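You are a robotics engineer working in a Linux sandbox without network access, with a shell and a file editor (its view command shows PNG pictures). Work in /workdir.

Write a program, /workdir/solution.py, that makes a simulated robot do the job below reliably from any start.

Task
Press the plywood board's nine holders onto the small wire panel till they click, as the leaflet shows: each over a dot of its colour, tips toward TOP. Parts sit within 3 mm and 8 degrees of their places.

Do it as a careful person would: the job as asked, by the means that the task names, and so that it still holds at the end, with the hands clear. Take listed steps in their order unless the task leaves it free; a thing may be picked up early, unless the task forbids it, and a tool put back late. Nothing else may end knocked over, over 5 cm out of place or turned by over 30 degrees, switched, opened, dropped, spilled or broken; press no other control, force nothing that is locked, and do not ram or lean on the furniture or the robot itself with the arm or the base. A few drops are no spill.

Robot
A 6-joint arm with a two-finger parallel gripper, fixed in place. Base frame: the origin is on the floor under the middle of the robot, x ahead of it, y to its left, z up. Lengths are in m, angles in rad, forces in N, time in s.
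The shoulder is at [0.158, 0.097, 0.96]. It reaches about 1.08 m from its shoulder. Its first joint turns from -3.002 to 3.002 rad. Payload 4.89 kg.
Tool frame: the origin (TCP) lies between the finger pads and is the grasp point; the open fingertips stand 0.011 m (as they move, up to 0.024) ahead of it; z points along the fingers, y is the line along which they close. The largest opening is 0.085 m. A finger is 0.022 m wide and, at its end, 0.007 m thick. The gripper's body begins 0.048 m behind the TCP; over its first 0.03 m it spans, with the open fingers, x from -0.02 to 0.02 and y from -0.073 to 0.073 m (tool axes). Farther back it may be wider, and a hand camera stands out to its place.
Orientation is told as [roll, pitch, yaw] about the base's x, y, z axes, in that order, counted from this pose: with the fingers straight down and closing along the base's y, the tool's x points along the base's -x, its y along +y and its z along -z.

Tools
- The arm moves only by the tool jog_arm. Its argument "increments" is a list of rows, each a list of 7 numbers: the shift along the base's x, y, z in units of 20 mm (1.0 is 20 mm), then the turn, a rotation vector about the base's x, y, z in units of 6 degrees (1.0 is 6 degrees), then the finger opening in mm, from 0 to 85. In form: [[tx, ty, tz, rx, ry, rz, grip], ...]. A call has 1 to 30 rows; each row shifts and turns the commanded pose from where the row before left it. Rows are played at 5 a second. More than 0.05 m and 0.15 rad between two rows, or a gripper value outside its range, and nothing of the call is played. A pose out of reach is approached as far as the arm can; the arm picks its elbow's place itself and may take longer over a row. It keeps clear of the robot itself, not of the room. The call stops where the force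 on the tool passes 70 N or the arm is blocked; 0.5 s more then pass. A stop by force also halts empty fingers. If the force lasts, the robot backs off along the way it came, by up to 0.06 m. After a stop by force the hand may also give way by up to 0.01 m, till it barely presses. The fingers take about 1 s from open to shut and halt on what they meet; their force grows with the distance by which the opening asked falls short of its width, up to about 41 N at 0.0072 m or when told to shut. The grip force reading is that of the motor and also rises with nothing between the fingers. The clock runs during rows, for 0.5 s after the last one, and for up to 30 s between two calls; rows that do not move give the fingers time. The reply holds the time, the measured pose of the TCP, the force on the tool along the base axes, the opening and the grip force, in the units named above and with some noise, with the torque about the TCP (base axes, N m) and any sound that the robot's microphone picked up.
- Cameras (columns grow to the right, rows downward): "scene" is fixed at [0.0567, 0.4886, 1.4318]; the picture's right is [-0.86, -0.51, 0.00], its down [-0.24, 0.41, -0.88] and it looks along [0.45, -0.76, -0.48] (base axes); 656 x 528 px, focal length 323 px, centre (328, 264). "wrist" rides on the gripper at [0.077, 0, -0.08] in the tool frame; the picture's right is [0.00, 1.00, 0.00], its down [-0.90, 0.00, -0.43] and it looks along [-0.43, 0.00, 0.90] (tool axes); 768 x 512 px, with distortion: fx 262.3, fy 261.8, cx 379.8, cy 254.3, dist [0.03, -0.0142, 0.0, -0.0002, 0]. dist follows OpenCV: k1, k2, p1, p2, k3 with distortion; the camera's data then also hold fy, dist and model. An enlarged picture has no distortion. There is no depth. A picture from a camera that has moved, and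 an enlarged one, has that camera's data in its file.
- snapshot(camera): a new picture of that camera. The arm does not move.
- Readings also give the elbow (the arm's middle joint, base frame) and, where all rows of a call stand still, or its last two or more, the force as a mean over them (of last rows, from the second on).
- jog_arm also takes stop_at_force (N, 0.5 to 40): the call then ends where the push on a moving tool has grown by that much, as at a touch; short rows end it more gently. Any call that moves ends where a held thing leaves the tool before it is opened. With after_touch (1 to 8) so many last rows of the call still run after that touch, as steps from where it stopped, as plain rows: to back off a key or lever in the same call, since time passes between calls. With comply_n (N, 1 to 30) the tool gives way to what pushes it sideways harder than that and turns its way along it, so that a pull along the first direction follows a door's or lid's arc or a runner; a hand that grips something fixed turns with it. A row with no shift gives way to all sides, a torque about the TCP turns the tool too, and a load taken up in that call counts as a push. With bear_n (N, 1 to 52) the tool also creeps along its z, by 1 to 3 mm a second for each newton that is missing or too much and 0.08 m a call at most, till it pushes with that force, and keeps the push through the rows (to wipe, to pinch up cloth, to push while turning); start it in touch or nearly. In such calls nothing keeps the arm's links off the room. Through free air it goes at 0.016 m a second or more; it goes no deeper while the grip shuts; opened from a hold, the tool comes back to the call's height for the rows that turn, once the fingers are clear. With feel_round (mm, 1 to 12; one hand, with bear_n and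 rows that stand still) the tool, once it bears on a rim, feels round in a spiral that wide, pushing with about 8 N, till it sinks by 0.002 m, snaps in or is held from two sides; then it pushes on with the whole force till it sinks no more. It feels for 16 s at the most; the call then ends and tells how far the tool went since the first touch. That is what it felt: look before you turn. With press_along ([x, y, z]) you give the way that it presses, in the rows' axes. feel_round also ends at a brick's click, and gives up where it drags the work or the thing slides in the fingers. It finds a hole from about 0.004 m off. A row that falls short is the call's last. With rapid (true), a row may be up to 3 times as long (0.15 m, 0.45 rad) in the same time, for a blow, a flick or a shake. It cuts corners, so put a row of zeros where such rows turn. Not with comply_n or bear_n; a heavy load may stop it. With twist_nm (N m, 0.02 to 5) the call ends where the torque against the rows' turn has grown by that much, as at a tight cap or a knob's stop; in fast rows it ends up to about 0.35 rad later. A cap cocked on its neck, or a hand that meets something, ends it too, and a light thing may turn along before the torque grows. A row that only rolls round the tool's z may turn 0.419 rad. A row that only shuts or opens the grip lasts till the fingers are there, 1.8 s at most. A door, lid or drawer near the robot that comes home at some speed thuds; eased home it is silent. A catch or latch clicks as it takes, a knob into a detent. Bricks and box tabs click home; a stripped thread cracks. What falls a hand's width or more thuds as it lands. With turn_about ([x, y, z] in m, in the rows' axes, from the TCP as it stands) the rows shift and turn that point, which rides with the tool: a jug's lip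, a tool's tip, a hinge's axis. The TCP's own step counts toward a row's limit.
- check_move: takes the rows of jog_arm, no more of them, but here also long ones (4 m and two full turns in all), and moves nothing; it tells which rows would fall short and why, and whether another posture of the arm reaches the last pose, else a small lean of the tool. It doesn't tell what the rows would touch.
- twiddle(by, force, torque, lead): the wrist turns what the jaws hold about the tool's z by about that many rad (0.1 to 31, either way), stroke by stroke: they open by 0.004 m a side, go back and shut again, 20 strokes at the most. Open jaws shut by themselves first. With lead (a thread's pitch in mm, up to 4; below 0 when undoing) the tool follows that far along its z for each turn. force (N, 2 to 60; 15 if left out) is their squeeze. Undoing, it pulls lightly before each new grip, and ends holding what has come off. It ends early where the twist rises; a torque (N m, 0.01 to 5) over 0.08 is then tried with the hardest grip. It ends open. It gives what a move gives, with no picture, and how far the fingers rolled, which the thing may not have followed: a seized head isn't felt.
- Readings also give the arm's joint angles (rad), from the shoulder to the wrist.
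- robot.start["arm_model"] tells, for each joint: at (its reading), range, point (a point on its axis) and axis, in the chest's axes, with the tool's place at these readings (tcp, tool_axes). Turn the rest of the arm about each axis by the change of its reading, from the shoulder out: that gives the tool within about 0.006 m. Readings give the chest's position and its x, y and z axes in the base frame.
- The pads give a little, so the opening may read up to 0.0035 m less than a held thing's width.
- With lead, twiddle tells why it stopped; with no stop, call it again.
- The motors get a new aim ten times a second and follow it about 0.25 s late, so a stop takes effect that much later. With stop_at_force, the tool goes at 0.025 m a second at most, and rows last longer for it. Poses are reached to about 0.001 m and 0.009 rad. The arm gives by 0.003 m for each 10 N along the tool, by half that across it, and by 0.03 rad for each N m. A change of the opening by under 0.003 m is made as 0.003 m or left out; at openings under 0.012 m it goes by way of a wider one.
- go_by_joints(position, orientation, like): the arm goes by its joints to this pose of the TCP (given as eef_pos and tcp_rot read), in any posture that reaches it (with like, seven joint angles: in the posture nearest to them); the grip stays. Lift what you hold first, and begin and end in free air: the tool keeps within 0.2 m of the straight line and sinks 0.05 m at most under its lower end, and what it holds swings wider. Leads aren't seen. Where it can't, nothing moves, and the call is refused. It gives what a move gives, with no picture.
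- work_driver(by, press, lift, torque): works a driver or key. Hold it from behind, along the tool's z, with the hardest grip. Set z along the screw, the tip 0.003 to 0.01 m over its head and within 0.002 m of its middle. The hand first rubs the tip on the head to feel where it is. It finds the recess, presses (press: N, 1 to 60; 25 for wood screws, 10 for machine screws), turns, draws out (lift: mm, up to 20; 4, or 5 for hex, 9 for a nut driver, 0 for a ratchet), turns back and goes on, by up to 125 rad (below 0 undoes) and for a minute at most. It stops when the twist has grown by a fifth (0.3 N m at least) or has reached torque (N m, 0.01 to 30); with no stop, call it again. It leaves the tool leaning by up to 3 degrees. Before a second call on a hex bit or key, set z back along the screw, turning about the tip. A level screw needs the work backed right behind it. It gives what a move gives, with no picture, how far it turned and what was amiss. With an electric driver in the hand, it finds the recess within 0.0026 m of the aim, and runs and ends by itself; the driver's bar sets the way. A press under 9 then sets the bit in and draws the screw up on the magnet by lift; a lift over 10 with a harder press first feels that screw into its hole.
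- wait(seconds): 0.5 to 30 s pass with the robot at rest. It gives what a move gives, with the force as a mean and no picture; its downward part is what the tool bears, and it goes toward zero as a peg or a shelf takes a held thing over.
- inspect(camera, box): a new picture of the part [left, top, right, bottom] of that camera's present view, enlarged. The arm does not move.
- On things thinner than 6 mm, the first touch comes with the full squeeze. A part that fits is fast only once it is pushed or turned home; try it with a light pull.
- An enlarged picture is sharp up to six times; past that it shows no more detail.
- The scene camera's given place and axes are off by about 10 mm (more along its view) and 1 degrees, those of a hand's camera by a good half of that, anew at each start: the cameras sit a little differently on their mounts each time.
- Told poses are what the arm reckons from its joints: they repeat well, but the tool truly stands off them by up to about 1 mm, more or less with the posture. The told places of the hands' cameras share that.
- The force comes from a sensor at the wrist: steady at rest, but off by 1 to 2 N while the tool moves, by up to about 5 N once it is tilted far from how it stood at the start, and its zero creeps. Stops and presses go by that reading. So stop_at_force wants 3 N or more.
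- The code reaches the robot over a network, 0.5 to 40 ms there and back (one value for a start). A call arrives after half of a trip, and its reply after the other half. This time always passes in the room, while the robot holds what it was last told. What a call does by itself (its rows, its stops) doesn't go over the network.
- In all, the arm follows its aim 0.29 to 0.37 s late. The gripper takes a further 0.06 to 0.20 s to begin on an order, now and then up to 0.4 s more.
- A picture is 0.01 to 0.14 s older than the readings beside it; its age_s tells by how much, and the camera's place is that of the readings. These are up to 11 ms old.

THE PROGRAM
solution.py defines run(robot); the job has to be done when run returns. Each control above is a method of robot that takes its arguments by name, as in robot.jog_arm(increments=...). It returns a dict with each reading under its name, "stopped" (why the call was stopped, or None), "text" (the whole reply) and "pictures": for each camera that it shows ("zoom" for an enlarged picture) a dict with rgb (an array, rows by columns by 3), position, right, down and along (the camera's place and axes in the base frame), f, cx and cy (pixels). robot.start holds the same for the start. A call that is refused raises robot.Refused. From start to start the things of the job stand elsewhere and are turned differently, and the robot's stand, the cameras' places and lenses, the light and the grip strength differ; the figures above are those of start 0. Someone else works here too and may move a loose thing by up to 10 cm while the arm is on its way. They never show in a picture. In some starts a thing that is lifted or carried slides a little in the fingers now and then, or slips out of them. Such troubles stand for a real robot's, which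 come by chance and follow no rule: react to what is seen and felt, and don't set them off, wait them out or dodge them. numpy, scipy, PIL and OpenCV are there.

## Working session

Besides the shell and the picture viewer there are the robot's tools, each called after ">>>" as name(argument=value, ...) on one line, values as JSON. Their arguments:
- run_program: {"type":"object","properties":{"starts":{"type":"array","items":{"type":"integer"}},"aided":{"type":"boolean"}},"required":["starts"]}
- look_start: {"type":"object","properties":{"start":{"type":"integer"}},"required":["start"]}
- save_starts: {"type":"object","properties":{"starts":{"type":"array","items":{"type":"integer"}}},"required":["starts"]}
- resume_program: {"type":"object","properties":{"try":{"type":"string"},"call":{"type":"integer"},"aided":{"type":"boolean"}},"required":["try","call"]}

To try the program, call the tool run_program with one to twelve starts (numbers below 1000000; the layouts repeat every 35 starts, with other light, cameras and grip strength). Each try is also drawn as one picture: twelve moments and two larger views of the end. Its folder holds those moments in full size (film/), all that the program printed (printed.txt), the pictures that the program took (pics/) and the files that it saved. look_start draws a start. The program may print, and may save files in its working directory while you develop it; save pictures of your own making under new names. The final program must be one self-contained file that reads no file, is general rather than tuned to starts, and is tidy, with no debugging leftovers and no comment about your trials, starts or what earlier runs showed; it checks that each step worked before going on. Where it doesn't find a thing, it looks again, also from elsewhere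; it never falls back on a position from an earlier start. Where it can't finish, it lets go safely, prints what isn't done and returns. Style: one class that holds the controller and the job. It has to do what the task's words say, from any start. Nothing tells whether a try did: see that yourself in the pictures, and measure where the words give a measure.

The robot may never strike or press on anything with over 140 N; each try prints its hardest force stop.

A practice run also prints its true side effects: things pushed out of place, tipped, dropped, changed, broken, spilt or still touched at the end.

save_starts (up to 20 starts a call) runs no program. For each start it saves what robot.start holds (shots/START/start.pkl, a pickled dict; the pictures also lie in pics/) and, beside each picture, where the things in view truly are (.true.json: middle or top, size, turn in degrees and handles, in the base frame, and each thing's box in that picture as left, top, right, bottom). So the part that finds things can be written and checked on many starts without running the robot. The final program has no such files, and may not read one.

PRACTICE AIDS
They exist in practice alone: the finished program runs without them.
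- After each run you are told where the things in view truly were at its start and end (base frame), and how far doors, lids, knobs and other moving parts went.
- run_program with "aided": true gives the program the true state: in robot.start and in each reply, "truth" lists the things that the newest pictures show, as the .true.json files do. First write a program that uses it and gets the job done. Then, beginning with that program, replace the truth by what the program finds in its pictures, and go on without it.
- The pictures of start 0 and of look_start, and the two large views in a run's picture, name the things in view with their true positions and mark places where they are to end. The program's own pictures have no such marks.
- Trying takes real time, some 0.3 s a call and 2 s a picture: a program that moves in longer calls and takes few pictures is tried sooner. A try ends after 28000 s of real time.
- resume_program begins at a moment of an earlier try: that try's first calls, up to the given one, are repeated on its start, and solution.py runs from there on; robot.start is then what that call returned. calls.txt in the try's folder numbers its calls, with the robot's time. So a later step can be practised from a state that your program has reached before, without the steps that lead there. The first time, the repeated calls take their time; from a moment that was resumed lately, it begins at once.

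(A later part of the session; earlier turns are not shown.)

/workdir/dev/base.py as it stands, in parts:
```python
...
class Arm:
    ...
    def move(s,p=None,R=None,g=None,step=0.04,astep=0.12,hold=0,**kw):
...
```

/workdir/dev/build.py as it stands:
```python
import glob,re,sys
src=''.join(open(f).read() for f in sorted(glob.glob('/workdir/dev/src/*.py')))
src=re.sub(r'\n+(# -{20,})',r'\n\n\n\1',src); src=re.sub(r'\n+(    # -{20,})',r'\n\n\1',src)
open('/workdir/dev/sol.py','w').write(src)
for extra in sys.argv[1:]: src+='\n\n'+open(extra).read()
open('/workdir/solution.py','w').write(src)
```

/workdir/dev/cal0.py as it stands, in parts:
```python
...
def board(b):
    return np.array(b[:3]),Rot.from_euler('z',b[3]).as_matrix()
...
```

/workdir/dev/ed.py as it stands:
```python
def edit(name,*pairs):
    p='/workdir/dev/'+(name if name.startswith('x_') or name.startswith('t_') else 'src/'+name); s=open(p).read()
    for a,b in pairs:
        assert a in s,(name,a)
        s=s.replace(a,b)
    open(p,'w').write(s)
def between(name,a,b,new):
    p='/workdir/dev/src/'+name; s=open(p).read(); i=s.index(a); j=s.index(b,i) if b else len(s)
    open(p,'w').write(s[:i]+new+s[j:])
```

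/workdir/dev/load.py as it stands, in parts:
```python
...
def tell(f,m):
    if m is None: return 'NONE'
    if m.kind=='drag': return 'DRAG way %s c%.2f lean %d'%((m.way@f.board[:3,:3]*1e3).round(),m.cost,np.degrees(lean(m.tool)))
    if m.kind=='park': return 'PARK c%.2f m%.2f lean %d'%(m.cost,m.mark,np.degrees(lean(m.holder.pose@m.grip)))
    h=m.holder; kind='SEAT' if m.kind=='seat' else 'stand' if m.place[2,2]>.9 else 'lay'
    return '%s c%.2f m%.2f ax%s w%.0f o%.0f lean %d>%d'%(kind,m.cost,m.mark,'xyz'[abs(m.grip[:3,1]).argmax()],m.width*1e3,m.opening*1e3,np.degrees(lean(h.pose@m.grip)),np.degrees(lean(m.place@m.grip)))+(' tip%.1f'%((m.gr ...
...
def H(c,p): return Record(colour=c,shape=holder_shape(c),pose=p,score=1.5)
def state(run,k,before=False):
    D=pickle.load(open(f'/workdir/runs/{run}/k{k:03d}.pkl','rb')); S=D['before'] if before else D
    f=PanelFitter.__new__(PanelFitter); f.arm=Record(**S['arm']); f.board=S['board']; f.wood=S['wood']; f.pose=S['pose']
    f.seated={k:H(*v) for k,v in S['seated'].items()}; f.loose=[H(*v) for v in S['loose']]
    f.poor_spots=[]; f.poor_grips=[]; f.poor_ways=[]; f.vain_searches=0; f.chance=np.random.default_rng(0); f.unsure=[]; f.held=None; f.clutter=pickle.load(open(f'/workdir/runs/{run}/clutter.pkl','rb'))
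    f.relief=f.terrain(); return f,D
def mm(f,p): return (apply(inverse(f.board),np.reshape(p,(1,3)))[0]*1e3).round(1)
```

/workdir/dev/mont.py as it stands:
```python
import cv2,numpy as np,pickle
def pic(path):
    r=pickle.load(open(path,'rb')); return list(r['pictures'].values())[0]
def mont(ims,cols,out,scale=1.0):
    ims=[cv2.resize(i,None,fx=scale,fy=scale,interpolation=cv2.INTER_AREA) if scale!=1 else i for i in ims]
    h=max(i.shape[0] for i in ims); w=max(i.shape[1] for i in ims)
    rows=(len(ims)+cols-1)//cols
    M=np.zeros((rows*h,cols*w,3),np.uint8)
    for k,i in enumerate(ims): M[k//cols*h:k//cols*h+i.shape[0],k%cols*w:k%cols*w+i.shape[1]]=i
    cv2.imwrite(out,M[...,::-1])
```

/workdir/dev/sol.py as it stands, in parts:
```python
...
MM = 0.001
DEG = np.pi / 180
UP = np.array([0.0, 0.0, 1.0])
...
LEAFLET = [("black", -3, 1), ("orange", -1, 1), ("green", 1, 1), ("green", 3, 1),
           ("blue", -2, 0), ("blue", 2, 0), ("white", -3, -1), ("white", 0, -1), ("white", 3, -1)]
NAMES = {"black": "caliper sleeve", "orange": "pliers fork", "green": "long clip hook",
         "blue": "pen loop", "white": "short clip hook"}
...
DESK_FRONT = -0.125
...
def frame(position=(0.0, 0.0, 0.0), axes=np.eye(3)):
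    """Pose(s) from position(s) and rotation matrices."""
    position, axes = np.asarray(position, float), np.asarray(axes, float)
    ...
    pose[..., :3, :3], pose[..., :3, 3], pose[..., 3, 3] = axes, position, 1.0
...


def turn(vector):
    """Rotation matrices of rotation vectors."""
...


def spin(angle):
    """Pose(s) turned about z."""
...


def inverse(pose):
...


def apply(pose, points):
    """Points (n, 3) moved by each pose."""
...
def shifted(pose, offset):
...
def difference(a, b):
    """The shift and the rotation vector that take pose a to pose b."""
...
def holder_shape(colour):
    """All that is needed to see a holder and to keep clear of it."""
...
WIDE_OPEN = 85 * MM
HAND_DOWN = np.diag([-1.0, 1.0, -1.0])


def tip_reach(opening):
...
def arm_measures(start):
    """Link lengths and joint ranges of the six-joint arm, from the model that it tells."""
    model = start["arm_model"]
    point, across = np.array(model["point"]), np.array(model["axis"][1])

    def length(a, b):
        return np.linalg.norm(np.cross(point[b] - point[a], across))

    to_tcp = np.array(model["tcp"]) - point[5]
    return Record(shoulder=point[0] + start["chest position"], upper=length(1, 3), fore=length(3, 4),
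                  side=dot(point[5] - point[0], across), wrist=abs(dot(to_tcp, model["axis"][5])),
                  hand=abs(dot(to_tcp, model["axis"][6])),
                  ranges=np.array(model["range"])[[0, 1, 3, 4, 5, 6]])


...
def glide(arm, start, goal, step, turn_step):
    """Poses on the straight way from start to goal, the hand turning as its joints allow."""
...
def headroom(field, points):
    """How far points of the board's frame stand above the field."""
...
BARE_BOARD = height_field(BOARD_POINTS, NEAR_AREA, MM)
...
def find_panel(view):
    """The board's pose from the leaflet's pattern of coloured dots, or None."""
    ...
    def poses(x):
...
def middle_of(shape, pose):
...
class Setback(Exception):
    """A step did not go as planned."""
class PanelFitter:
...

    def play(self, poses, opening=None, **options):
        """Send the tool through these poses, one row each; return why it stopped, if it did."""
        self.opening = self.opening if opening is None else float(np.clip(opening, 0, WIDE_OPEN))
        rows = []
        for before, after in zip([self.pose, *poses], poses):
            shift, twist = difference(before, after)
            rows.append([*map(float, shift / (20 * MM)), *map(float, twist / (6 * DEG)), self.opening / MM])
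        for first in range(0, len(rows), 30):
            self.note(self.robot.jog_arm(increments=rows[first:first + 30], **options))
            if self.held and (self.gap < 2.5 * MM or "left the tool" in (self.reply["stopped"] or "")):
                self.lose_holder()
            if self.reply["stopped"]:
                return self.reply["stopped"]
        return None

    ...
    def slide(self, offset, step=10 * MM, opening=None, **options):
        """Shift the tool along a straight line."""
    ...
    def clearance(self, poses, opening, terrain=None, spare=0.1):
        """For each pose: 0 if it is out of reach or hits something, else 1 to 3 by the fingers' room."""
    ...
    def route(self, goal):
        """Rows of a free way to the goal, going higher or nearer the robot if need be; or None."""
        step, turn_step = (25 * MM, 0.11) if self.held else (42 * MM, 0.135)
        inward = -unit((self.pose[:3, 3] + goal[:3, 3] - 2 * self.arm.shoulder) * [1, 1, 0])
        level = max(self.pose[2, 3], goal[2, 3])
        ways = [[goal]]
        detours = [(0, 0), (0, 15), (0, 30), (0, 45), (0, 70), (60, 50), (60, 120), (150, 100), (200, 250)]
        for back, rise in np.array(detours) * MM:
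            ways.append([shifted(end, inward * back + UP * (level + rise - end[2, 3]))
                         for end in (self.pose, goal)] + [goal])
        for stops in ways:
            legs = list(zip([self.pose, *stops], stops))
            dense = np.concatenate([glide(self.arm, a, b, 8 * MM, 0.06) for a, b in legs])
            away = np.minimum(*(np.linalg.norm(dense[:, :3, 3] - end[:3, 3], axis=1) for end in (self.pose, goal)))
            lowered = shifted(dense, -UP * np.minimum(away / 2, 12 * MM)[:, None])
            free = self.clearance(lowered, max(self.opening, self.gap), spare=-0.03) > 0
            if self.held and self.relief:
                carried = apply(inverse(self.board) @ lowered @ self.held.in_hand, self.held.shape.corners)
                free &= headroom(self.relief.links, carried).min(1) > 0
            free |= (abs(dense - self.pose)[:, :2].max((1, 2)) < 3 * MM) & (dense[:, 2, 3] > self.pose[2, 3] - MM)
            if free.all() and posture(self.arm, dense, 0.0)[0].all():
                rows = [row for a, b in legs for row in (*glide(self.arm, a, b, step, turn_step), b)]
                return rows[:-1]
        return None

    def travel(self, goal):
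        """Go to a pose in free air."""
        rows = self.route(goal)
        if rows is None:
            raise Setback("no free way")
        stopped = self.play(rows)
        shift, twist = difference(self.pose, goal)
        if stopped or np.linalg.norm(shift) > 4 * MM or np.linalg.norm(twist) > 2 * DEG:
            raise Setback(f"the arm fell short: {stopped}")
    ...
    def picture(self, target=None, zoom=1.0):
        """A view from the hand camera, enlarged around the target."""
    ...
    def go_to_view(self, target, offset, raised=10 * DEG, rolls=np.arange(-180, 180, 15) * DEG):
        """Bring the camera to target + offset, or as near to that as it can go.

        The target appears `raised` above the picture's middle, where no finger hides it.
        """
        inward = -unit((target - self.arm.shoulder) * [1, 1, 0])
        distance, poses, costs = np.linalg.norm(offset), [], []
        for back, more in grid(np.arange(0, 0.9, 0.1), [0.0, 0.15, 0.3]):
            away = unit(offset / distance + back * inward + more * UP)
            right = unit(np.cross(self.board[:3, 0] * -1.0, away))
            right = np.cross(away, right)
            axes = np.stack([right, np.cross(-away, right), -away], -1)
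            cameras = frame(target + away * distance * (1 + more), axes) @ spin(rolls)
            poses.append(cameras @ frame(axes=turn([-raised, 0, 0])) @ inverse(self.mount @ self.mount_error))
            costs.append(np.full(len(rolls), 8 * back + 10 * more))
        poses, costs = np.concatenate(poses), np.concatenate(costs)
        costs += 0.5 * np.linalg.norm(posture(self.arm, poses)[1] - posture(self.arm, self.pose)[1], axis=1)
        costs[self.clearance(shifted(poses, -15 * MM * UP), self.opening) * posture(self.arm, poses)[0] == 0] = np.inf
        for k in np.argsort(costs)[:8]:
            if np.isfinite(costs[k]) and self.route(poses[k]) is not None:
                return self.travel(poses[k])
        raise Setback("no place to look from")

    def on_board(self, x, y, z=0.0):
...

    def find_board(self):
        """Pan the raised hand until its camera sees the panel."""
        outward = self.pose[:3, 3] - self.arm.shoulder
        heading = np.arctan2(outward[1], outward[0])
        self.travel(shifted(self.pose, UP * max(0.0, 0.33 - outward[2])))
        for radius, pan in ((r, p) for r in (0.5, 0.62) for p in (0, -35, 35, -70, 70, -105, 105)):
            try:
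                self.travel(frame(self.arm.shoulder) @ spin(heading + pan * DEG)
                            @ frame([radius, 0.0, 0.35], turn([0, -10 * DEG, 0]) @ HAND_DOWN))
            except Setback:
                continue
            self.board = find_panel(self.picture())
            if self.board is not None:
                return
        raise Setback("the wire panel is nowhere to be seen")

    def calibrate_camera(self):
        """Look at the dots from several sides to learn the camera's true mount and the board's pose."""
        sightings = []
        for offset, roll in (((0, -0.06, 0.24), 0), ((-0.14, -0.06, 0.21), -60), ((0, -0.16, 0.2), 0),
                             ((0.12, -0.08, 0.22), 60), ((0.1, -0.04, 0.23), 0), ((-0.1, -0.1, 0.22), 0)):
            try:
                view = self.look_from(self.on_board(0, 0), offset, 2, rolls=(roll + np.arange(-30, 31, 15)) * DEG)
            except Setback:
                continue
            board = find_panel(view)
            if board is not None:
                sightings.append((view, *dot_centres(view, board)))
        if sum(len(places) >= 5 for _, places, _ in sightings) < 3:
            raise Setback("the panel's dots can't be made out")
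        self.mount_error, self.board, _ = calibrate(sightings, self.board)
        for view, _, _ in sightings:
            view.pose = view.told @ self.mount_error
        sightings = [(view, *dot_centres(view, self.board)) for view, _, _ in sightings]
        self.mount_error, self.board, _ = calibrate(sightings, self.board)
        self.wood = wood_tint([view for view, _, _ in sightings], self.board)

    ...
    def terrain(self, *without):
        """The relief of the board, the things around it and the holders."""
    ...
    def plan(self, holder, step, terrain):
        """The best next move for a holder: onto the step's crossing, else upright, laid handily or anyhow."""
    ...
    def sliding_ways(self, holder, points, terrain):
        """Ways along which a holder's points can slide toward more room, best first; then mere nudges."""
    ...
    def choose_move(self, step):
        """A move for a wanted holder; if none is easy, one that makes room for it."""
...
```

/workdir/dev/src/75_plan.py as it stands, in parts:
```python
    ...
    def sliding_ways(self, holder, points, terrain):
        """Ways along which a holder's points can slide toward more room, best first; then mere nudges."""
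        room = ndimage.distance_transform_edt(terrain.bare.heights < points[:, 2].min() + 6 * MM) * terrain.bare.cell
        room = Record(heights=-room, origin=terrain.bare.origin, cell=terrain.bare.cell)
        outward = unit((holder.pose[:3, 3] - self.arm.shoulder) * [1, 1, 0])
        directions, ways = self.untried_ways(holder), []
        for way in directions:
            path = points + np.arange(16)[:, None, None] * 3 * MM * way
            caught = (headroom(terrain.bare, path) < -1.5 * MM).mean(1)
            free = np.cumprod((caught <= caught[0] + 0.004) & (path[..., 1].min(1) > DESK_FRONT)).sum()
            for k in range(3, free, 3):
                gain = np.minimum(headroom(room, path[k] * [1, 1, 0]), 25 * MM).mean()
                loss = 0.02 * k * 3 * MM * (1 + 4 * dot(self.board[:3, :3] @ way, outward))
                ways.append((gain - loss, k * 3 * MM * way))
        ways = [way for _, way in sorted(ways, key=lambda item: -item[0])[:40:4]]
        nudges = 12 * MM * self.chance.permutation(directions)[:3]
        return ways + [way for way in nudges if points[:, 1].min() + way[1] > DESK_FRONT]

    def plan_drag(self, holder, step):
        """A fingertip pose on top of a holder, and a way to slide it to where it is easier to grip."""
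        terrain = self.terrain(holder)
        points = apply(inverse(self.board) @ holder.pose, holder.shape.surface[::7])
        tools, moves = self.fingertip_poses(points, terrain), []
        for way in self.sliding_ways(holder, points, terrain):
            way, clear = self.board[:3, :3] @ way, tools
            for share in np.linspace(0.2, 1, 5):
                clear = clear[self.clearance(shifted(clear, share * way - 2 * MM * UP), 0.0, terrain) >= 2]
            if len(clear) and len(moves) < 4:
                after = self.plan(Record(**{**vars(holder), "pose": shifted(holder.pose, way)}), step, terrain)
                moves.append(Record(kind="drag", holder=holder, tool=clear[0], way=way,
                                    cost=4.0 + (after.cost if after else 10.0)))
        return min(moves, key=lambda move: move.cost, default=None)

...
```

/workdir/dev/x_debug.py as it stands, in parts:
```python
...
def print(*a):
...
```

```bash
cd /workdir; python3 - <<'E'
import sys; sys.path.insert(0,'dev')
from ed import *
edit('30_hand.py',
('''HAND_DOWN = np.diag([-1.0, 1.0, -1.0])
''','''HAND_DOWN = np.diag([-1.0, 1.0, -1.0])
HEADINGS = (-2.0, 2.15)  # beyond these the arm meets the mast on the robot's pedestal
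'''),
('''                  ranges=np.array(model["range"])[[0, 1, 3, 4, 5, 6]])''','''                  ranges=np.array([HEADINGS, *(model["range"][k] for k in (1, 3, 4, 5, 6))]))'''))
edit('70_control.py',
('''    def play(self, poses, opening=None, **options):
        """Send the tool through these poses, one row each; return why it stopped, if it did."""
        self.opening = self.opening if opening is None else float(np.clip(opening, 0, WIDE_OPEN))
        rows = []
        for before, after in zip([self.pose, *poses], poses):
            shift, twist = difference(before, after)
            rows.append([*map(float, shift / (20 * MM)), *map(float, twist / (6 * DEG)), self.opening / MM])
        for first''','''    def increments(self, poses):
        """The rows that take the tool through these poses."""
        rows = []
        for before, after in zip([self.pose, *poses], poses):
            shift, twist = difference(before, after)
            rows.append([*map(float, shift / (20 * MM)), *map(float, twist / (6 * DEG)), self.opening / MM])
        return rows

    def meets_itself(self, poses):
        """Whether the arm would meet the robot's own body on its way through these poses."""
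        some = poses[::-(len(poses) // 30 + 1)][::-1]
        return "robot's body" in self.robot.check_move(increments=self.increments(some))["text"]

    def play(self, poses, opening=None, **options):
        """Send the tool through these poses, one row each; return why it stopped, if it did."""
        self.opening = self.opening if opening is None else float(np.clip(opening, 0, WIDE_OPEN))
        rows = self.increments(poses)
        for first'''),
('''                return rows[:-1]
        return None

    def travel(self, goal):
        """Go to a pose in free air."""
        rows = self.route(goal)
        if rows is None:
            raise Setback("no free way")
        stopped = self.play(rows)
        shift, twist = difference(self.pose, goal)
''','''                if not self.meets_itself(rows):
                    return rows[:-1]
        return None

    def travel(self, *goals):
        """Go to the first of some poses in free air to which there is a free way."""
        rows = next(filter(None, map(self.route, goals)), None)
        if rows is None:
            raise Setback("no free way")
        stopped = self.play(rows)
        shift, twist = difference(self.pose, rows[-1])
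'''),
('''        for k in np.argsort(costs)[:8]:
            if np.isfinite(costs[k]) and self.route(poses[k]) is not None:
                return self.travel(poses[k])
        raise Setback("no place to look from")
''','''        self.travel(*poses[np.argsort(costs)[:min(16, np.isfinite(costs).sum())]])
'''))
between('70_control.py','    def find_board','    def calibrate_camera','''    def find_board(self):
        """Raise the hand, swing it clear of the robot's mast, and pan it until its camera sees the panel."""
        outward = self.pose[:3, 3] - self.arm.shoulder
        heading = np.clip(np.arctan2(outward[1], outward[0]), -65 * DEG, 65 * DEG)
        lookouts = [frame(self.arm.shoulder) @ spin(heading + pan * DEG)
                    @ frame([radius, 0.0, 0.35], turn([0, -10 * DEG, 0]) @ HAND_DOWN)
                    for radius in (0.5, 0.62) for pan in (0, -35, 35, -70, 70, -105, 105)]
        self.slide(UP * max(0.0, 0.33 - outward[2]), step=40 * MM)
        self.play(glide(self.arm, self.pose, lookouts[0], 40 * MM, 0.13))
        for lookout in lookouts:
            try:
                self.travel(lookout)
            except Setback:
                continue
            self.board = find_panel(self.picture())
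            if self.board is not None:
                return
        raise Setback("the wire panel is nowhere to be seen")

''')
E
python3 dev/build.py; grep -n "model\[\"range\"\]\|ranges" dev/sol.py; sed -n 140,262p runs/026_start35/log.txt | cut -c1-170 | awk '{if($0!=p)print; p=$0}' | grep -v "plan NONE" | head -70
```

```text
293:    """Link lengths and joint ranges of the six-joint arm, from the model that it tells."""
304:                  ranges=np.array([HEADINGS, *(model["range"][k] for k in (1, 3, 4, 5, 6))]))
329:    reachable = (np.minimum(joints - arm.ranges[:, 0], arm.ranges[:, 1] - joints) > 0.03 + spare).all(-1)
   sight#30 free x1 sup 0.83 d [-0.4 -0.  -0.2] [-0.1  0.6  0.3] gap 23.5 
STEP 6 call 385
  look#15 call 391 [-211.  117.   -1.] 3 views: white[-177  116   -1] el0 az179 s1.73 | blue[-211  117   -1] el0 az169 s1.71
     true: pen lo[-212  116    0] t90 | short [-177  116    0] t90
 t751 call 391 DRAG blue[-211  117   -1] el0 az169 s1.71 way [-9.  2.  0.] c14.00 lean 0
   feel short 3.8 [0.1 0.3 3.8] F [0.1 0.  0.7] stop
STEP 6 call 397
  look#16 call 403 [-216.  118.   -1.] 3 views: blue[-220  119   -1] el0 az169 s1.79 | white[-177  116   -1] el0 az-179 s1.78
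     true: pen lo[-220  118    0] t90 | short [-177  116    0] t90
 t779 call 403 DRAG blue[-220  119   -1] el0 az169 s1.79 way [-9. -0.  0.] c14.00 lean 0
   feel short 4.1 [ 0.2 -0.   4.1] F [0.4 0.  0.6] stop
STEP 6 call 409
  look#17 call 415 [-224.  119.   -1.] 3 views: blue[-228  118   -1] el0 az169 s1.79 | white[-176  116   -1] el0 az-179 s1.76
     true: pen lo[-228  118    0] t90 | short [-177  116    0] t90
 t810 call 415 DRAG blue[-228  118   -1] el0 az169 s1.79 way [9. 2. 0.] c14.00 lean 0
   feel short 3.8 [0.1 0.5 3.8] F [0.  0.  0.4] stop
STEP 6 call 421
  look#18 call 427 [-223.  119.   -1.] 3 views: blue[-219  120   -1] el0 az169 s1.78 | white[-176  116   -1] el0 az-179 s1.75
     true: pen lo[-220  120    0] t90 | short [-177  116    0] t90
 t838 call 427 DRAG blue[-219  120   -1] el0 az169 s1.78 way [ 9. -2.  0.] c14.00 lean 0
   feel short 4.2 [-0.3 -0.2  4.2] F [0.3 0.1 0.5] stop
STEP 6 call 433
  look#19 call 439 [-215.  119.   -1.] 3 views: white[-176  116   -1] el0 az-179 s1.77 | blue[-210  118   -1] el0 az169 s1.68
     true: pen lo[-211  118    0] t90 | short [-177  116    0] t90
!! Setback: there is no way to grip the pen loop
STEP 6 call 439
  look#20 call 445 [-210.  118.   -1.] 3 views: white[-176  116   -1] el0 az-179 s1.74 | blue[-210  118   -1] el0 az169 s1.74
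     true: pen lo[-211  118    0] t90 | short [-177  116    0] t90
!! Setback: there is no way to grip the pen loop
STEP 6 call 445
  look#21 call 451 [-210.  118.   -1.] 3 views: white[-176  116    0] el0 az-179 s1.76 | blue[-210  118    0] el0 az169 s1.70
     true: pen lo[-211  118    0] t90 | short [-177  116    0] t90
 t896 call 451 DRAG blue[-210  118    0] el0 az169 s1.70 way [-2.  9.  0.] c14.00 lean 0
   feel short 3.6 [0.1 0.9 3.5] F [ 0.3 -0.5  0.5] stop
STEP 6 call 457
  look#22 call 463 [-212.  122.   -0.] 3 views: blue[-213  126   -1] el0 az169 s1.78 | white[-177  116   -1] el0 az-179 s1.77
     true: pen lo[-213  126    0] t90 | short [-177  116    0] t90
 t923 call 463 DRAG blue[-213  126   -1] el0 az169 s1.78 way [-6. -6.  0.] c14.00 lean 0
   feel short 4.2 [-0.5  0.1  4.1] F [-0.4  0.1  0.5] stop
STEP 6 call 469
  look#23 call 475 [-216.  123.   -1.] 3 views: blue[-219  120   -1] el0 az169 s1.80 | white[-176  116   -1] el0 az-179 s1.75
     true: pen lo[-220  120    0] t90 | short [-177  116    0] t90
 t948 call 475 DRAG blue[-219  120   -1] el0 az169 s1.80 way [-9. -2.  0.] c14.00 lean 0
   feel short 4.0 [-0.4  0.9  3.9] F [-0.1  0.4  0.7] stop
STEP 6 call 481
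  look#24 call 487 [-223.  119.   -1.] 3 views: blue[-228  118   -1] el0 az169 s1.80 | white[-176  116   -1] el0 az-179 s1.78
     true: pen lo[-228  118    0] t90 | short [-177  116    0] t90
 t978 call 487 DRAG blue[-228  118   -1] el0 az169 s1.80 way [-45.  -0.   0.] c12.26 lean 0
   feel short 4.3 [ 0.  -0.6  4.3] F [0.2 0.1 1. ] stop
STEP 6 call 493
  look#25 call 499 [-250.  118.   -1.] 3 views: white[-176  116   -1] el0 az-179 s1.78 | blue[-273  117   -1] el0 az169 s1.81
     true: pen lo[-274  118    0] t90
 t1006 call 499 lay blue[-273  117   -1] el0 az169 s1.81 c6.07 m0.20 axz w33 o42 lean 15>15 at[-244   59]
   sight#31 free x1 sup 0.95 d [-0.1  0.5 -0. ] [ 0.2 -0.3  0.1] gap 42.0 
   feel short 0.7 [ 0.6 -0.3 -0.2] F [ 1.3  0.1 -0.6] 
   sight#32 held x1 sup 0.96 d [ 0.4 -0.2  0.3] [0.4 0.5 0.1] gap 33.3 
   feel short 2.6 [-0.5 -0.3  2.5] F [-0.4  0.2  1.1] stop
STEP 6 call 515
  look#26 call 521 [-240.   44.    8.] 3 views: blue[-240   44    8] el0 az-73 s1.82
     true: pen lo[-240   44    9] t90
 t1055 call 521 stand blue[-240   44    8] el0 az-73 s1.82 c3.06 m0.28 axx w19 o28 lean 40>49 at[-230   24]
   sight#33 free x1 sup 0.95 d [0.1 0.4 0.1] [ 0.1  0.9 -0.1] gap 28.0 
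   feel short 0.9 [-0.2 -0.5  0.7] F [ 3.2  0.2 -0.8] 
```

```bash
cd /workdir/dev; export OMP_NUM_THREADS=1 PYTHONPATH=.:$PYTHONPATH; python3 -c "
import cv2; im=cv2.imread('/workdir/runs/026_start35/k015.jpg'); cv2.imwrite('/workdir/v/a.png',cv2.resize(im,None,fx=.6,fy=.6,interpolation=cv2.INTER_AREA))"; grep -c DRAG ../runs/01[134]_*/log.txt ../runs/026*/log.txt | grep -v ":0"; cat > /tmp/t.py <<'E'
from load import *
f,D=state('026_start35',15)
h=[h for h in f.loose if h.colour=='blue'][0]; T=f.terrain(h)
for y in (18,9,0):
    line=''
    for x in range(-99,40,9):
        t=time.time(); m=f.plan(Record(**{**vars(h),'pose':shifted(h.pose,f.board[:3,:3]@[x*MM,y*MM,0])}),5,T)
        line+=' %4s'%('%.1f'%m.cost if m else '-')
    print(y,line,'%.1fs'%(time.time()-t))
pts=apply(inverse(f.board)@h.pose,h.shape.surface[::7]); print((np.array(f.sliding_ways(h,pts,T))*1e3).round())
hm=T.bare.heights[170:370,330:420].T[::-1]; cv2.imwrite('/workdir/v/b.png',cv2.resize(np.uint8(np.clip((hm+.009)*7000,0,255)),None,fx=4,fy=4,interpolation=0))
E
python3 /tmp/t.py
```

```text
../runs/011_start0/log.txt:1
../runs/011_start2/log.txt:1
../runs/011_start3/log.txt:1
../runs/013_start3/log.txt:2
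../runs/013_start8/log.txt:1
../runs/014_start17/log.txt:1
../runs/026_start35/log.txt:8
18   6.2  6.4    -    -    -    -    -    -    -    -    -    -  6.2  7.8  8.4  8.9 0.8s
9   4.7  4.7  5.8  6.0    -    -    -    -    -    -    -    -    -    -  8.9    - 0.7s
0   4.5  5.0  5.6  6.3    -    -    -  8.5    -    -    -    -    -    -    -    - 0.7s
[[ -9.   2.   0.]
 [-18.  -0.   0.]
 [-36.  -0.   0.]
 [ -0.  12.   0.]
 [  6. -10.   0.]
 [  8.   8.   0.]]
```

View /workdir/v/a.png

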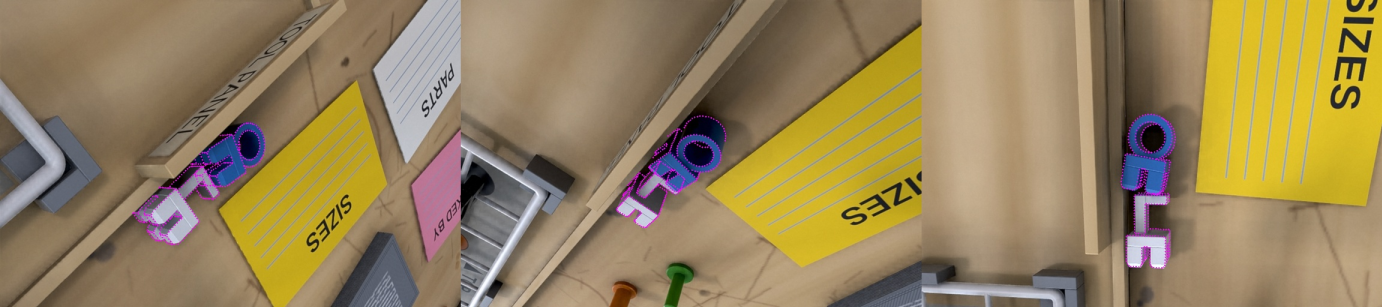

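View /workdir/v/b.png

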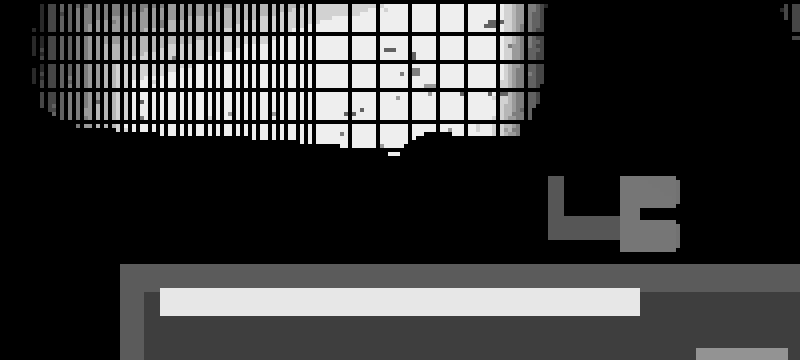

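```bash
cd /workdir; python3 - <<'E'
import sys; sys.path.insert(0,'dev')
from ed import *
edit('75_plan.py',
('np.arange(16)[:, None, None] * 3 * MM * way','np.arange(34)[:, None, None] * 3 * MM * way'),
('''        ways = [way for _, way in sorted(ways, key=lambda item: -item[0])[:40:4]]
        nudges = 12 * MM * self.chance.permutation(directions)[:3]
        return ways + [way for way in nudges if points[:, 1].min() + way[1] > DESK_FRONT]
''','''        chosen = []
        for _, way in sorted(ways, key=lambda item: -item[0]):
            if all(np.linalg.norm(way - other) > 14 * MM for other in chosen):
                chosen.append(way)
        nudges = 12 * MM * self.chance.permutation(directions)[:3]
        return chosen + [way for way in nudges if points[:, 1].min() + way[1] > DESK_FRONT]
'''),
('''            for share in np.linspace(0.2, 1, 5):
                clear = clear[self.clearance(shifted(clear, share * way - 2 * MM * UP), 0.0, terrain) >= 2]
            if len(clear) and len(moves) < 4:
                after = self.plan(Record(**{**vars(holder), "pose": shifted(holder.pose, way)}), step, terrain)
                moves.append(Record(kind="drag", holder=holder, tool=clear[0], way=way,
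                                    cost=4.0 + (after.cost if after else 10.0)))
''','''            for share in np.linspace(0.1, 1, 10):
                clear = clear[self.clearance(shifted(clear, share * way - 2 * MM * UP), 0.0, terrain) >= 2]
            if len(clear):
                after = self.plan(Record(**{**vars(holder), "pose": shifted(holder.pose, way)}), step, terrain)
                moves.append(Record(kind="drag", holder=holder, tool=clear[0], way=way,
                                    cost=3.7 + np.linalg.norm(way) / 0.1 + (after.cost if after else 10.0)))
            if len(moves) >= 4 and (len(moves) >= 20 or min(move.cost for move in moves) < 9.0):
                break
'''))
E
python3 dev/build.py; cd dev;  export OMP_NUM_THREADS=1 PYTHONPATH=.:$PYTHONPATH; cat > t_lane.py <<'E'
from load import *
import sys
rng=np.random.default_rng(int(sys.argv[2])); run=sys.argv[1]
f,D=state(run,0); f.loose=[]; f.seated={}
def settle(shape,rest,x,y,a):
    p=frame([x,y,0])@spin(a)@shifted(rest,-middle_of(shape,rest)*[1,1,0])
    g=headroom(BARE_BOARD,apply(p,shape.edges)); return shifted(p,-g.min()*UP)
for n in range(int(sys.argv[3])):
    c=list(NAMES)[n%5]; shape=holder_shape(c)
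    while True:
        p=settle(shape,shape.rests[rng.integers(1,5)],rng.uniform(-.3,-.16),rng.uniform(.11,.13),rng.uniform(-np.pi,np.pi))
        if apply(p,shape.edges)[:,2].min()<-.0085: break
    h=H(c,f.board@p); f.loose=[h]; f.relief=f.terrain(); step=[s[0] for s in LEAFLET].index(c); t=time.time()
    m=f.choose_move(step); z=p[:3,2]
    print(c,mm(f,middle_of(shape,h.pose)).round(),round(np.degrees(np.arctan2(z[1],z[0]))),tell(f,m)[:44],'%.0fs'%(time.time()-t),flush=True)
E
cat > /tmp/t.py <<'E'
from load import *
f,D=state('026_start35',15); t=time.time(); print(tell(f,f.choose_move(5)),time.time()-t)
E
python3 /tmp/t.py; (python3 t_lane.py 026_start35 0 20 > /tmp/l1.txt &  python3 t_lane.py 026_start50 1 20 > /tmp/l2.txt; wait); cat /tmp/l1.txt; echo; cat /tmp/l2.txt
```

```text
DRAG way [-99.  -0.   0.] c9.23 lean 0 8.629059314727783
black [-186.  128.    2.] 38 stand c3.25 m0.16 axy w18 o27 lean 17>59 at[ 2s
orange [-224.  129.    0.] 114 DRAG way [54.  0.  0.] c7.73 lean 0 7s
green [-300.  127.   -2.] -168 stand c4.99 m0.17 axy w5 o10 lean 36>59 at[- 3s
blue [-275.  127.    0.] 15 DRAG way [-55. -31.   0.] c7.57 lean 0 5s
white [-258.  118.    0.] -170 DRAG way [-81.  -0.   0.] c7.86 lean 0 4s
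black [-206.  123.    2.] 42 DRAG way [54.  0.  0.] c6.37 lean 0 8s
orange [-246.  130.    5.] 173 lay c7.24 m0.06 axz w30 o39 lean 0>0 at[-215 1s
green [-281.  124.   -2.] 9 DRAG way [-52. -14.   0.] c7.47 lean 0 8s
blue [-232.  128.    0.] 156 DRAG way [81.  0.  0.] c8.79 lean 0 5s
white [-250.  121.    0.] -64 DRAG way [-99.  -0.   0.] c7.80 lean 0 3s
black [-268.  122.    2.] -150 DRAG way [-45.  -0.   0.] c6.37 lean 0 9s
orange [-170.  119.    5.] 164 lay c4.27 m0.62 axy w18 o27 lean 0>0 at[-205 1s
green [-197.  124.   -2.] 156 DRAG way [17. -5.  0.] c7.72 lean 0 6s
blue [-284.  125.    0.] 154 DRAG way [-61. -16.   0.] c7.57 lean 0 6s
white [-298.  127.    0.] 173 lay c3.80 m0.70 axz w33 o42 lean 0>0 at[-265 1s
black [-185.  120.    0.] -96 lay c4.28 m0.61 axx w24 o33 lean 0>0 at[-202 1s
orange [-188.  128.    0.] -84 lay c4.21 m0.64 axx w28 o37 lean 0>0 at[-205 1s
green [-238.  129.   -1.] -165 NONE 1s
blue [-198.  122.    0.] -170 lay c4.44 m0.53 axz w33 o42 lean 1>1 at[-203 1s
white [-298.  125.    0.] 5 lay c4.12 m0.54 axz w33 o42 lean 0>0 at[-265 1s

black [-232.  130.    2.] 166 DRAG way [-63.  -0.   0.] c14.33 lean 29 5s
orange [-213.  126.    5.] 41 DRAG way [63. -0.  0.] c11.66 lean 14 14s
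green [-294.  121.    0.] -15 DRAG way [-72.  -0.   0.] c7.49 lean 29 7s
blue [-291.  123.    0.] 127 NONE 1s
white [-264.  127.    0.] 3 lay c6.10 m0.21 axz w33 o42 lean 20>20 at[-2 1s
black [-228.  125.    2.] -127 DRAG way [-81.  -0.   0.] c8.17 lean 29 5s
orange [-179.  128.    5.] -10 stand c3.13 m0.38 axy w5 o14 lean 45>45 at[- 1s
green [-210.  126.   -2.] 167 DRAG way [-8. -4.  0.] c13.79 lean 14 4s
blue [-232.  128.    0.] -28 NONE 1s
white [-184.  128.    0.] 58 DRAG way [23. 14.  0.] c8.25 lean 14 5s
black [-266.  125.    0.] -104 NONE 1s
orange [-256.  122.    5.] 170 DRAG way [99.  0.  0.] c11.73 lean 29 11s
green [-172.  124.    0.] 0 lay c4.55 m0.51 axz w57 o66 lean 15>15 at[-2 1s
blue [-229.  126.    0.] -74 NONE 1s
white [-268.  127.    0.] -40 NONE 1s
black [-212.  124.    0.] 8 lay c4.82 m0.82 axz w25 o34 lean 15>15 at[-2 1s
orange [-298.  120.    5.] 170 DRAG way [-45.  -0.   0.] c12.76 lean 29 12s
green [-260.  125.   -2.] -21 NONE 1s
blue [-187.  123.    0.] -49 lay c4.22 m0.69 axy w18 o27 lean 18>18 at[-2 1s
white [-179.  125.    0.] 37 lay c5.00 m0.34 axz w33 o38 lean 15>15 at[-2 1s
```

```bash
cd /workdir/dev; export OMP_NUM_THREADS=1 PYTHONPATH=.:$PYTHONPATH; cat > /tmp/t.py <<'E'
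from load import *
import os,re
done=set(); n=0
for p in sorted(glob.glob('/workdir/runs/0*/k000.pkl')):
    run=p.split('/')[-2]; s=int(run.split('start')[1])
    if s%35 in done or not os.path.exists(p.replace('k000','clutter')): continue
    try: f,D=state(run,0)
    except Exception as e: continue
    if D['place'] is not None and len(D['loose'])<7: continue
    done.add(s%35); n+=len(f.loose); out=[]
    for h in f.loose:
        m=mm(f,middle_of(h.shape,h.pose)); P=inverse(f.board)@h.pose; e=apply(P,h.shape.edges)*1e3
        if m[1]>98: out.append('%s%s az%d y%d..%d'%(h.colour,m.round().astype(int),np.degrees(np.arctan2(P[1,2],P[0,2])),e[:,1].min(),e[:,1].max()))
    print(s,(f.board[:2,3]).round(2),' | '.join(out))
print(n)
E
python3 /tmp/t.py; sed -i 's/^f,D=state(run,0); f.loose=\[\]; f.seated={}/&\nif len(sys.argv)>4: c=f.clutter; f.clutter=c[~((c[:,0]>-.33)\&(c[:,0]<-.185)\&(c[:,1]<.2))]/' t_lane.py;  (python3 t_lane.py 026_start35 0 20 x > /tmp/l3.txt &  python3 t_lane.py 026_start50 1 20 x > /tmp/l4.txt; wait); cut -c1-70 /tmp/l3.txt; echo; cut -c1-70 /tmp/l4.txt
```

```text
1 [ 0.8  -0.02] white[-303  113    5] az-38 y95..130
3 [0.8  0.03] 
0 [ 0.75 -0.02] white[193 116  -1] az173 y105..126 | white[-177  116    0] az-179 y106..124 | blue[-212  116   -1] az169 y104..127
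2 [ 0.7  -0.02] white[273 117   0] az-173 y107..127
4 [0.8  0.13] black[-169  126    0] az-122 y109..141
5 [ 0.38 -0.62] black[-158  122   -1] az165 y110..136 | white[-275  114   -1] az-172 y105..125
6 [ 0.8  -0.02] green[105 119  -2] az172 y106..131
7 [0.8  0.08] white[ 90 120   4] az-118 y102..139 | orange[247 114   6] az-91 y90..137
8 [0.8  0.08] 
9 [0.85 0.03] 
10 [ 0.8  -0.07] 
11 [ 0.85 -0.02] green[ 69 123  -2] az16 y106..137 | orange[226 114   6] az-86 y90..138
12 [0.75 0.08] blue[ 40 116   0] az-171 y105..126
13 [0.75 0.08] blue[139 114   4] az-156 y99..130 | black[-77 117  -1] az-176 y104..129
14 [0.85 0.13] 
15 [0.85 0.08] blue[-78 116   6] az-62 y98..135
16 [0.85 0.03] 
17 [0.8  0.13] blue[258 116   5] az-25 y100..132
18 [0.8  0.08] white[255 116   0] az167 y104..128
19 [ 0.75 -0.02] white[267 114   0] az-173 y104..124
180
black [-186.  128.    2.] 38 stand c1.81 m0.88 axy w18 o27 lean 17>59 
orange [-224.  129.    0.] 114 lay c3.44 m0.88 axx w28 o37 lean 0>0 at
green [-300.  127.   -2.] -168 stand c2.94 m0.39 axy w5 o14 lean 36>59
blue [-275.  127.    0.] 15 stand c3.75 m0.16 axx w19 o24 lean 30>59 a
white [-258.  118.    0.] -170 lay c3.60 m0.80 axz w33 o42 lean 0>0 at
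black [-206.  123.    2.] 42 stand c2.14 m0.72 axy w18 o27 lean 17>59 
orange [-246.  130.    5.] 173 lay c3.65 m0.98 axy w18 o23 lean 4>4 at
green [-281.  124.   -2.] 9 lay c3.45 m0.88 axy w5 o14 lean 1>1 at[-27
blue [-232.  128.    0.] 156 lay c4.28 m0.46 axz w33 o42 lean 0>0 at[-
white [-250.  121.    0.] -64 lay c3.25 m0.98 axx w18 o27 lean 4>4 at[
black [-268.  122.    2.] -150 lay c4.65 m0.80 axz w25 o34 lean 12>12 
orange [-170.  119.    5.] 164 lay c4.27 m0.62 axy w18 o27 lean 0>0 at
green [-197.  124.   -2.] 156 lay c3.23 m0.99 axy w5 o14 lean 1>1 at[-
blue [-284.  125.    0.] 154 lay c4.48 m0.36 axz w33 o42 lean 0>0 at[-
white [-298.  127.    0.] 173 lay c3.35 m0.93 axz w33 o42 lean 0>0 at[
black [-185.  120.    0.] -96 lay c3.57 m0.81 axx w18 o27 lean 0>0 at[
orange [-188.  128.    0.] -84 lay c3.49 m0.86 axx w28 o37 lean 0>0 at
green [-238.  129.   -1.] -165 lay c3.26 m0.97 axx w18 o27 lean 0>0 at
blue [-198.  122.    0.] -170 lay c4.24 m0.48 axz w33 o42 lean 1>1 at[
white [-298.  125.    0.] 5 lay c3.41 m0.89 axz w33 o42 lean 0>0 at[-2

black [-232.  130.    2.] 166 lay c5.12 m0.60 axz w25 o34 lean 19>19 a
orange [-213.  126.    5.] 41 DRAG way [ 9. 16.  0.] c13.88 lean 29 18
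green [-294.  121.    0.] -15 lay c7.57 m0.12 axz w57 o62 lean 30>30 a
blue [-291.  123.    0.] 127 PARK c7.96 m0.22 lean 24 2s
white [-264.  127.    0.] 3 lay c4.31 m0.54 axz w33 o42 lean 24>24 at[
black [-228.  125.    2.] -127 stand c3.81 m0.17 axy w18 o23 lean 32>4
orange [-179.  128.    5.] -10 stand c3.13 m0.38 axy w5 o14 lean 45>45
green [-210.  126.   -2.] 167 lay c5.03 m0.18 axz w57 o66 lean 25>25 a
blue [-232.  128.    0.] -28 lay c4.50 m0.59 axx w18 o27 lean 24>24 at
white [-184.  128.    0.] 58 PARK c7.72 m0.54 lean 24 5s
black [-266.  125.    0.] -104 lay c4.57 m0.41 axx w18 o27 lean 24>24 
orange [-256.  122.    5.] 170 DRAG way [ 9. 16.  0.] c13.88 lean 29 1
green [-172.  124.    0.] 0 lay c3.89 m0.69 axz w57 o66 lean 15>15 at[
blue [-229.  126.    0.] -74 lay c3.49 m0.91 axy w18 o27 lean 18>18 at
white [-268.  127.    0.] -40 lay c4.24 m0.57 axy w18 o27 lean 24>24 a
black [-212.  124.    0.] 8 lay c3.31 m0.98 axz w25 o34 lean 15>15 at[
orange [-298.  120.    5.] 170 DRAG way [-45.  -0.   0.] c12.76 lean 2
green [-260.  125.   -2.] -21 lay c5.49 m0.14 axy w18 o27 lean 36>36 a
blue [-187.  123.    0.] -49 lay c3.70 m0.80 axy w18 o27 lean 18>18 at
white [-179.  125.    0.] 37 lay c4.96 m0.35 axz w33 o38 lean 15>15 at
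```

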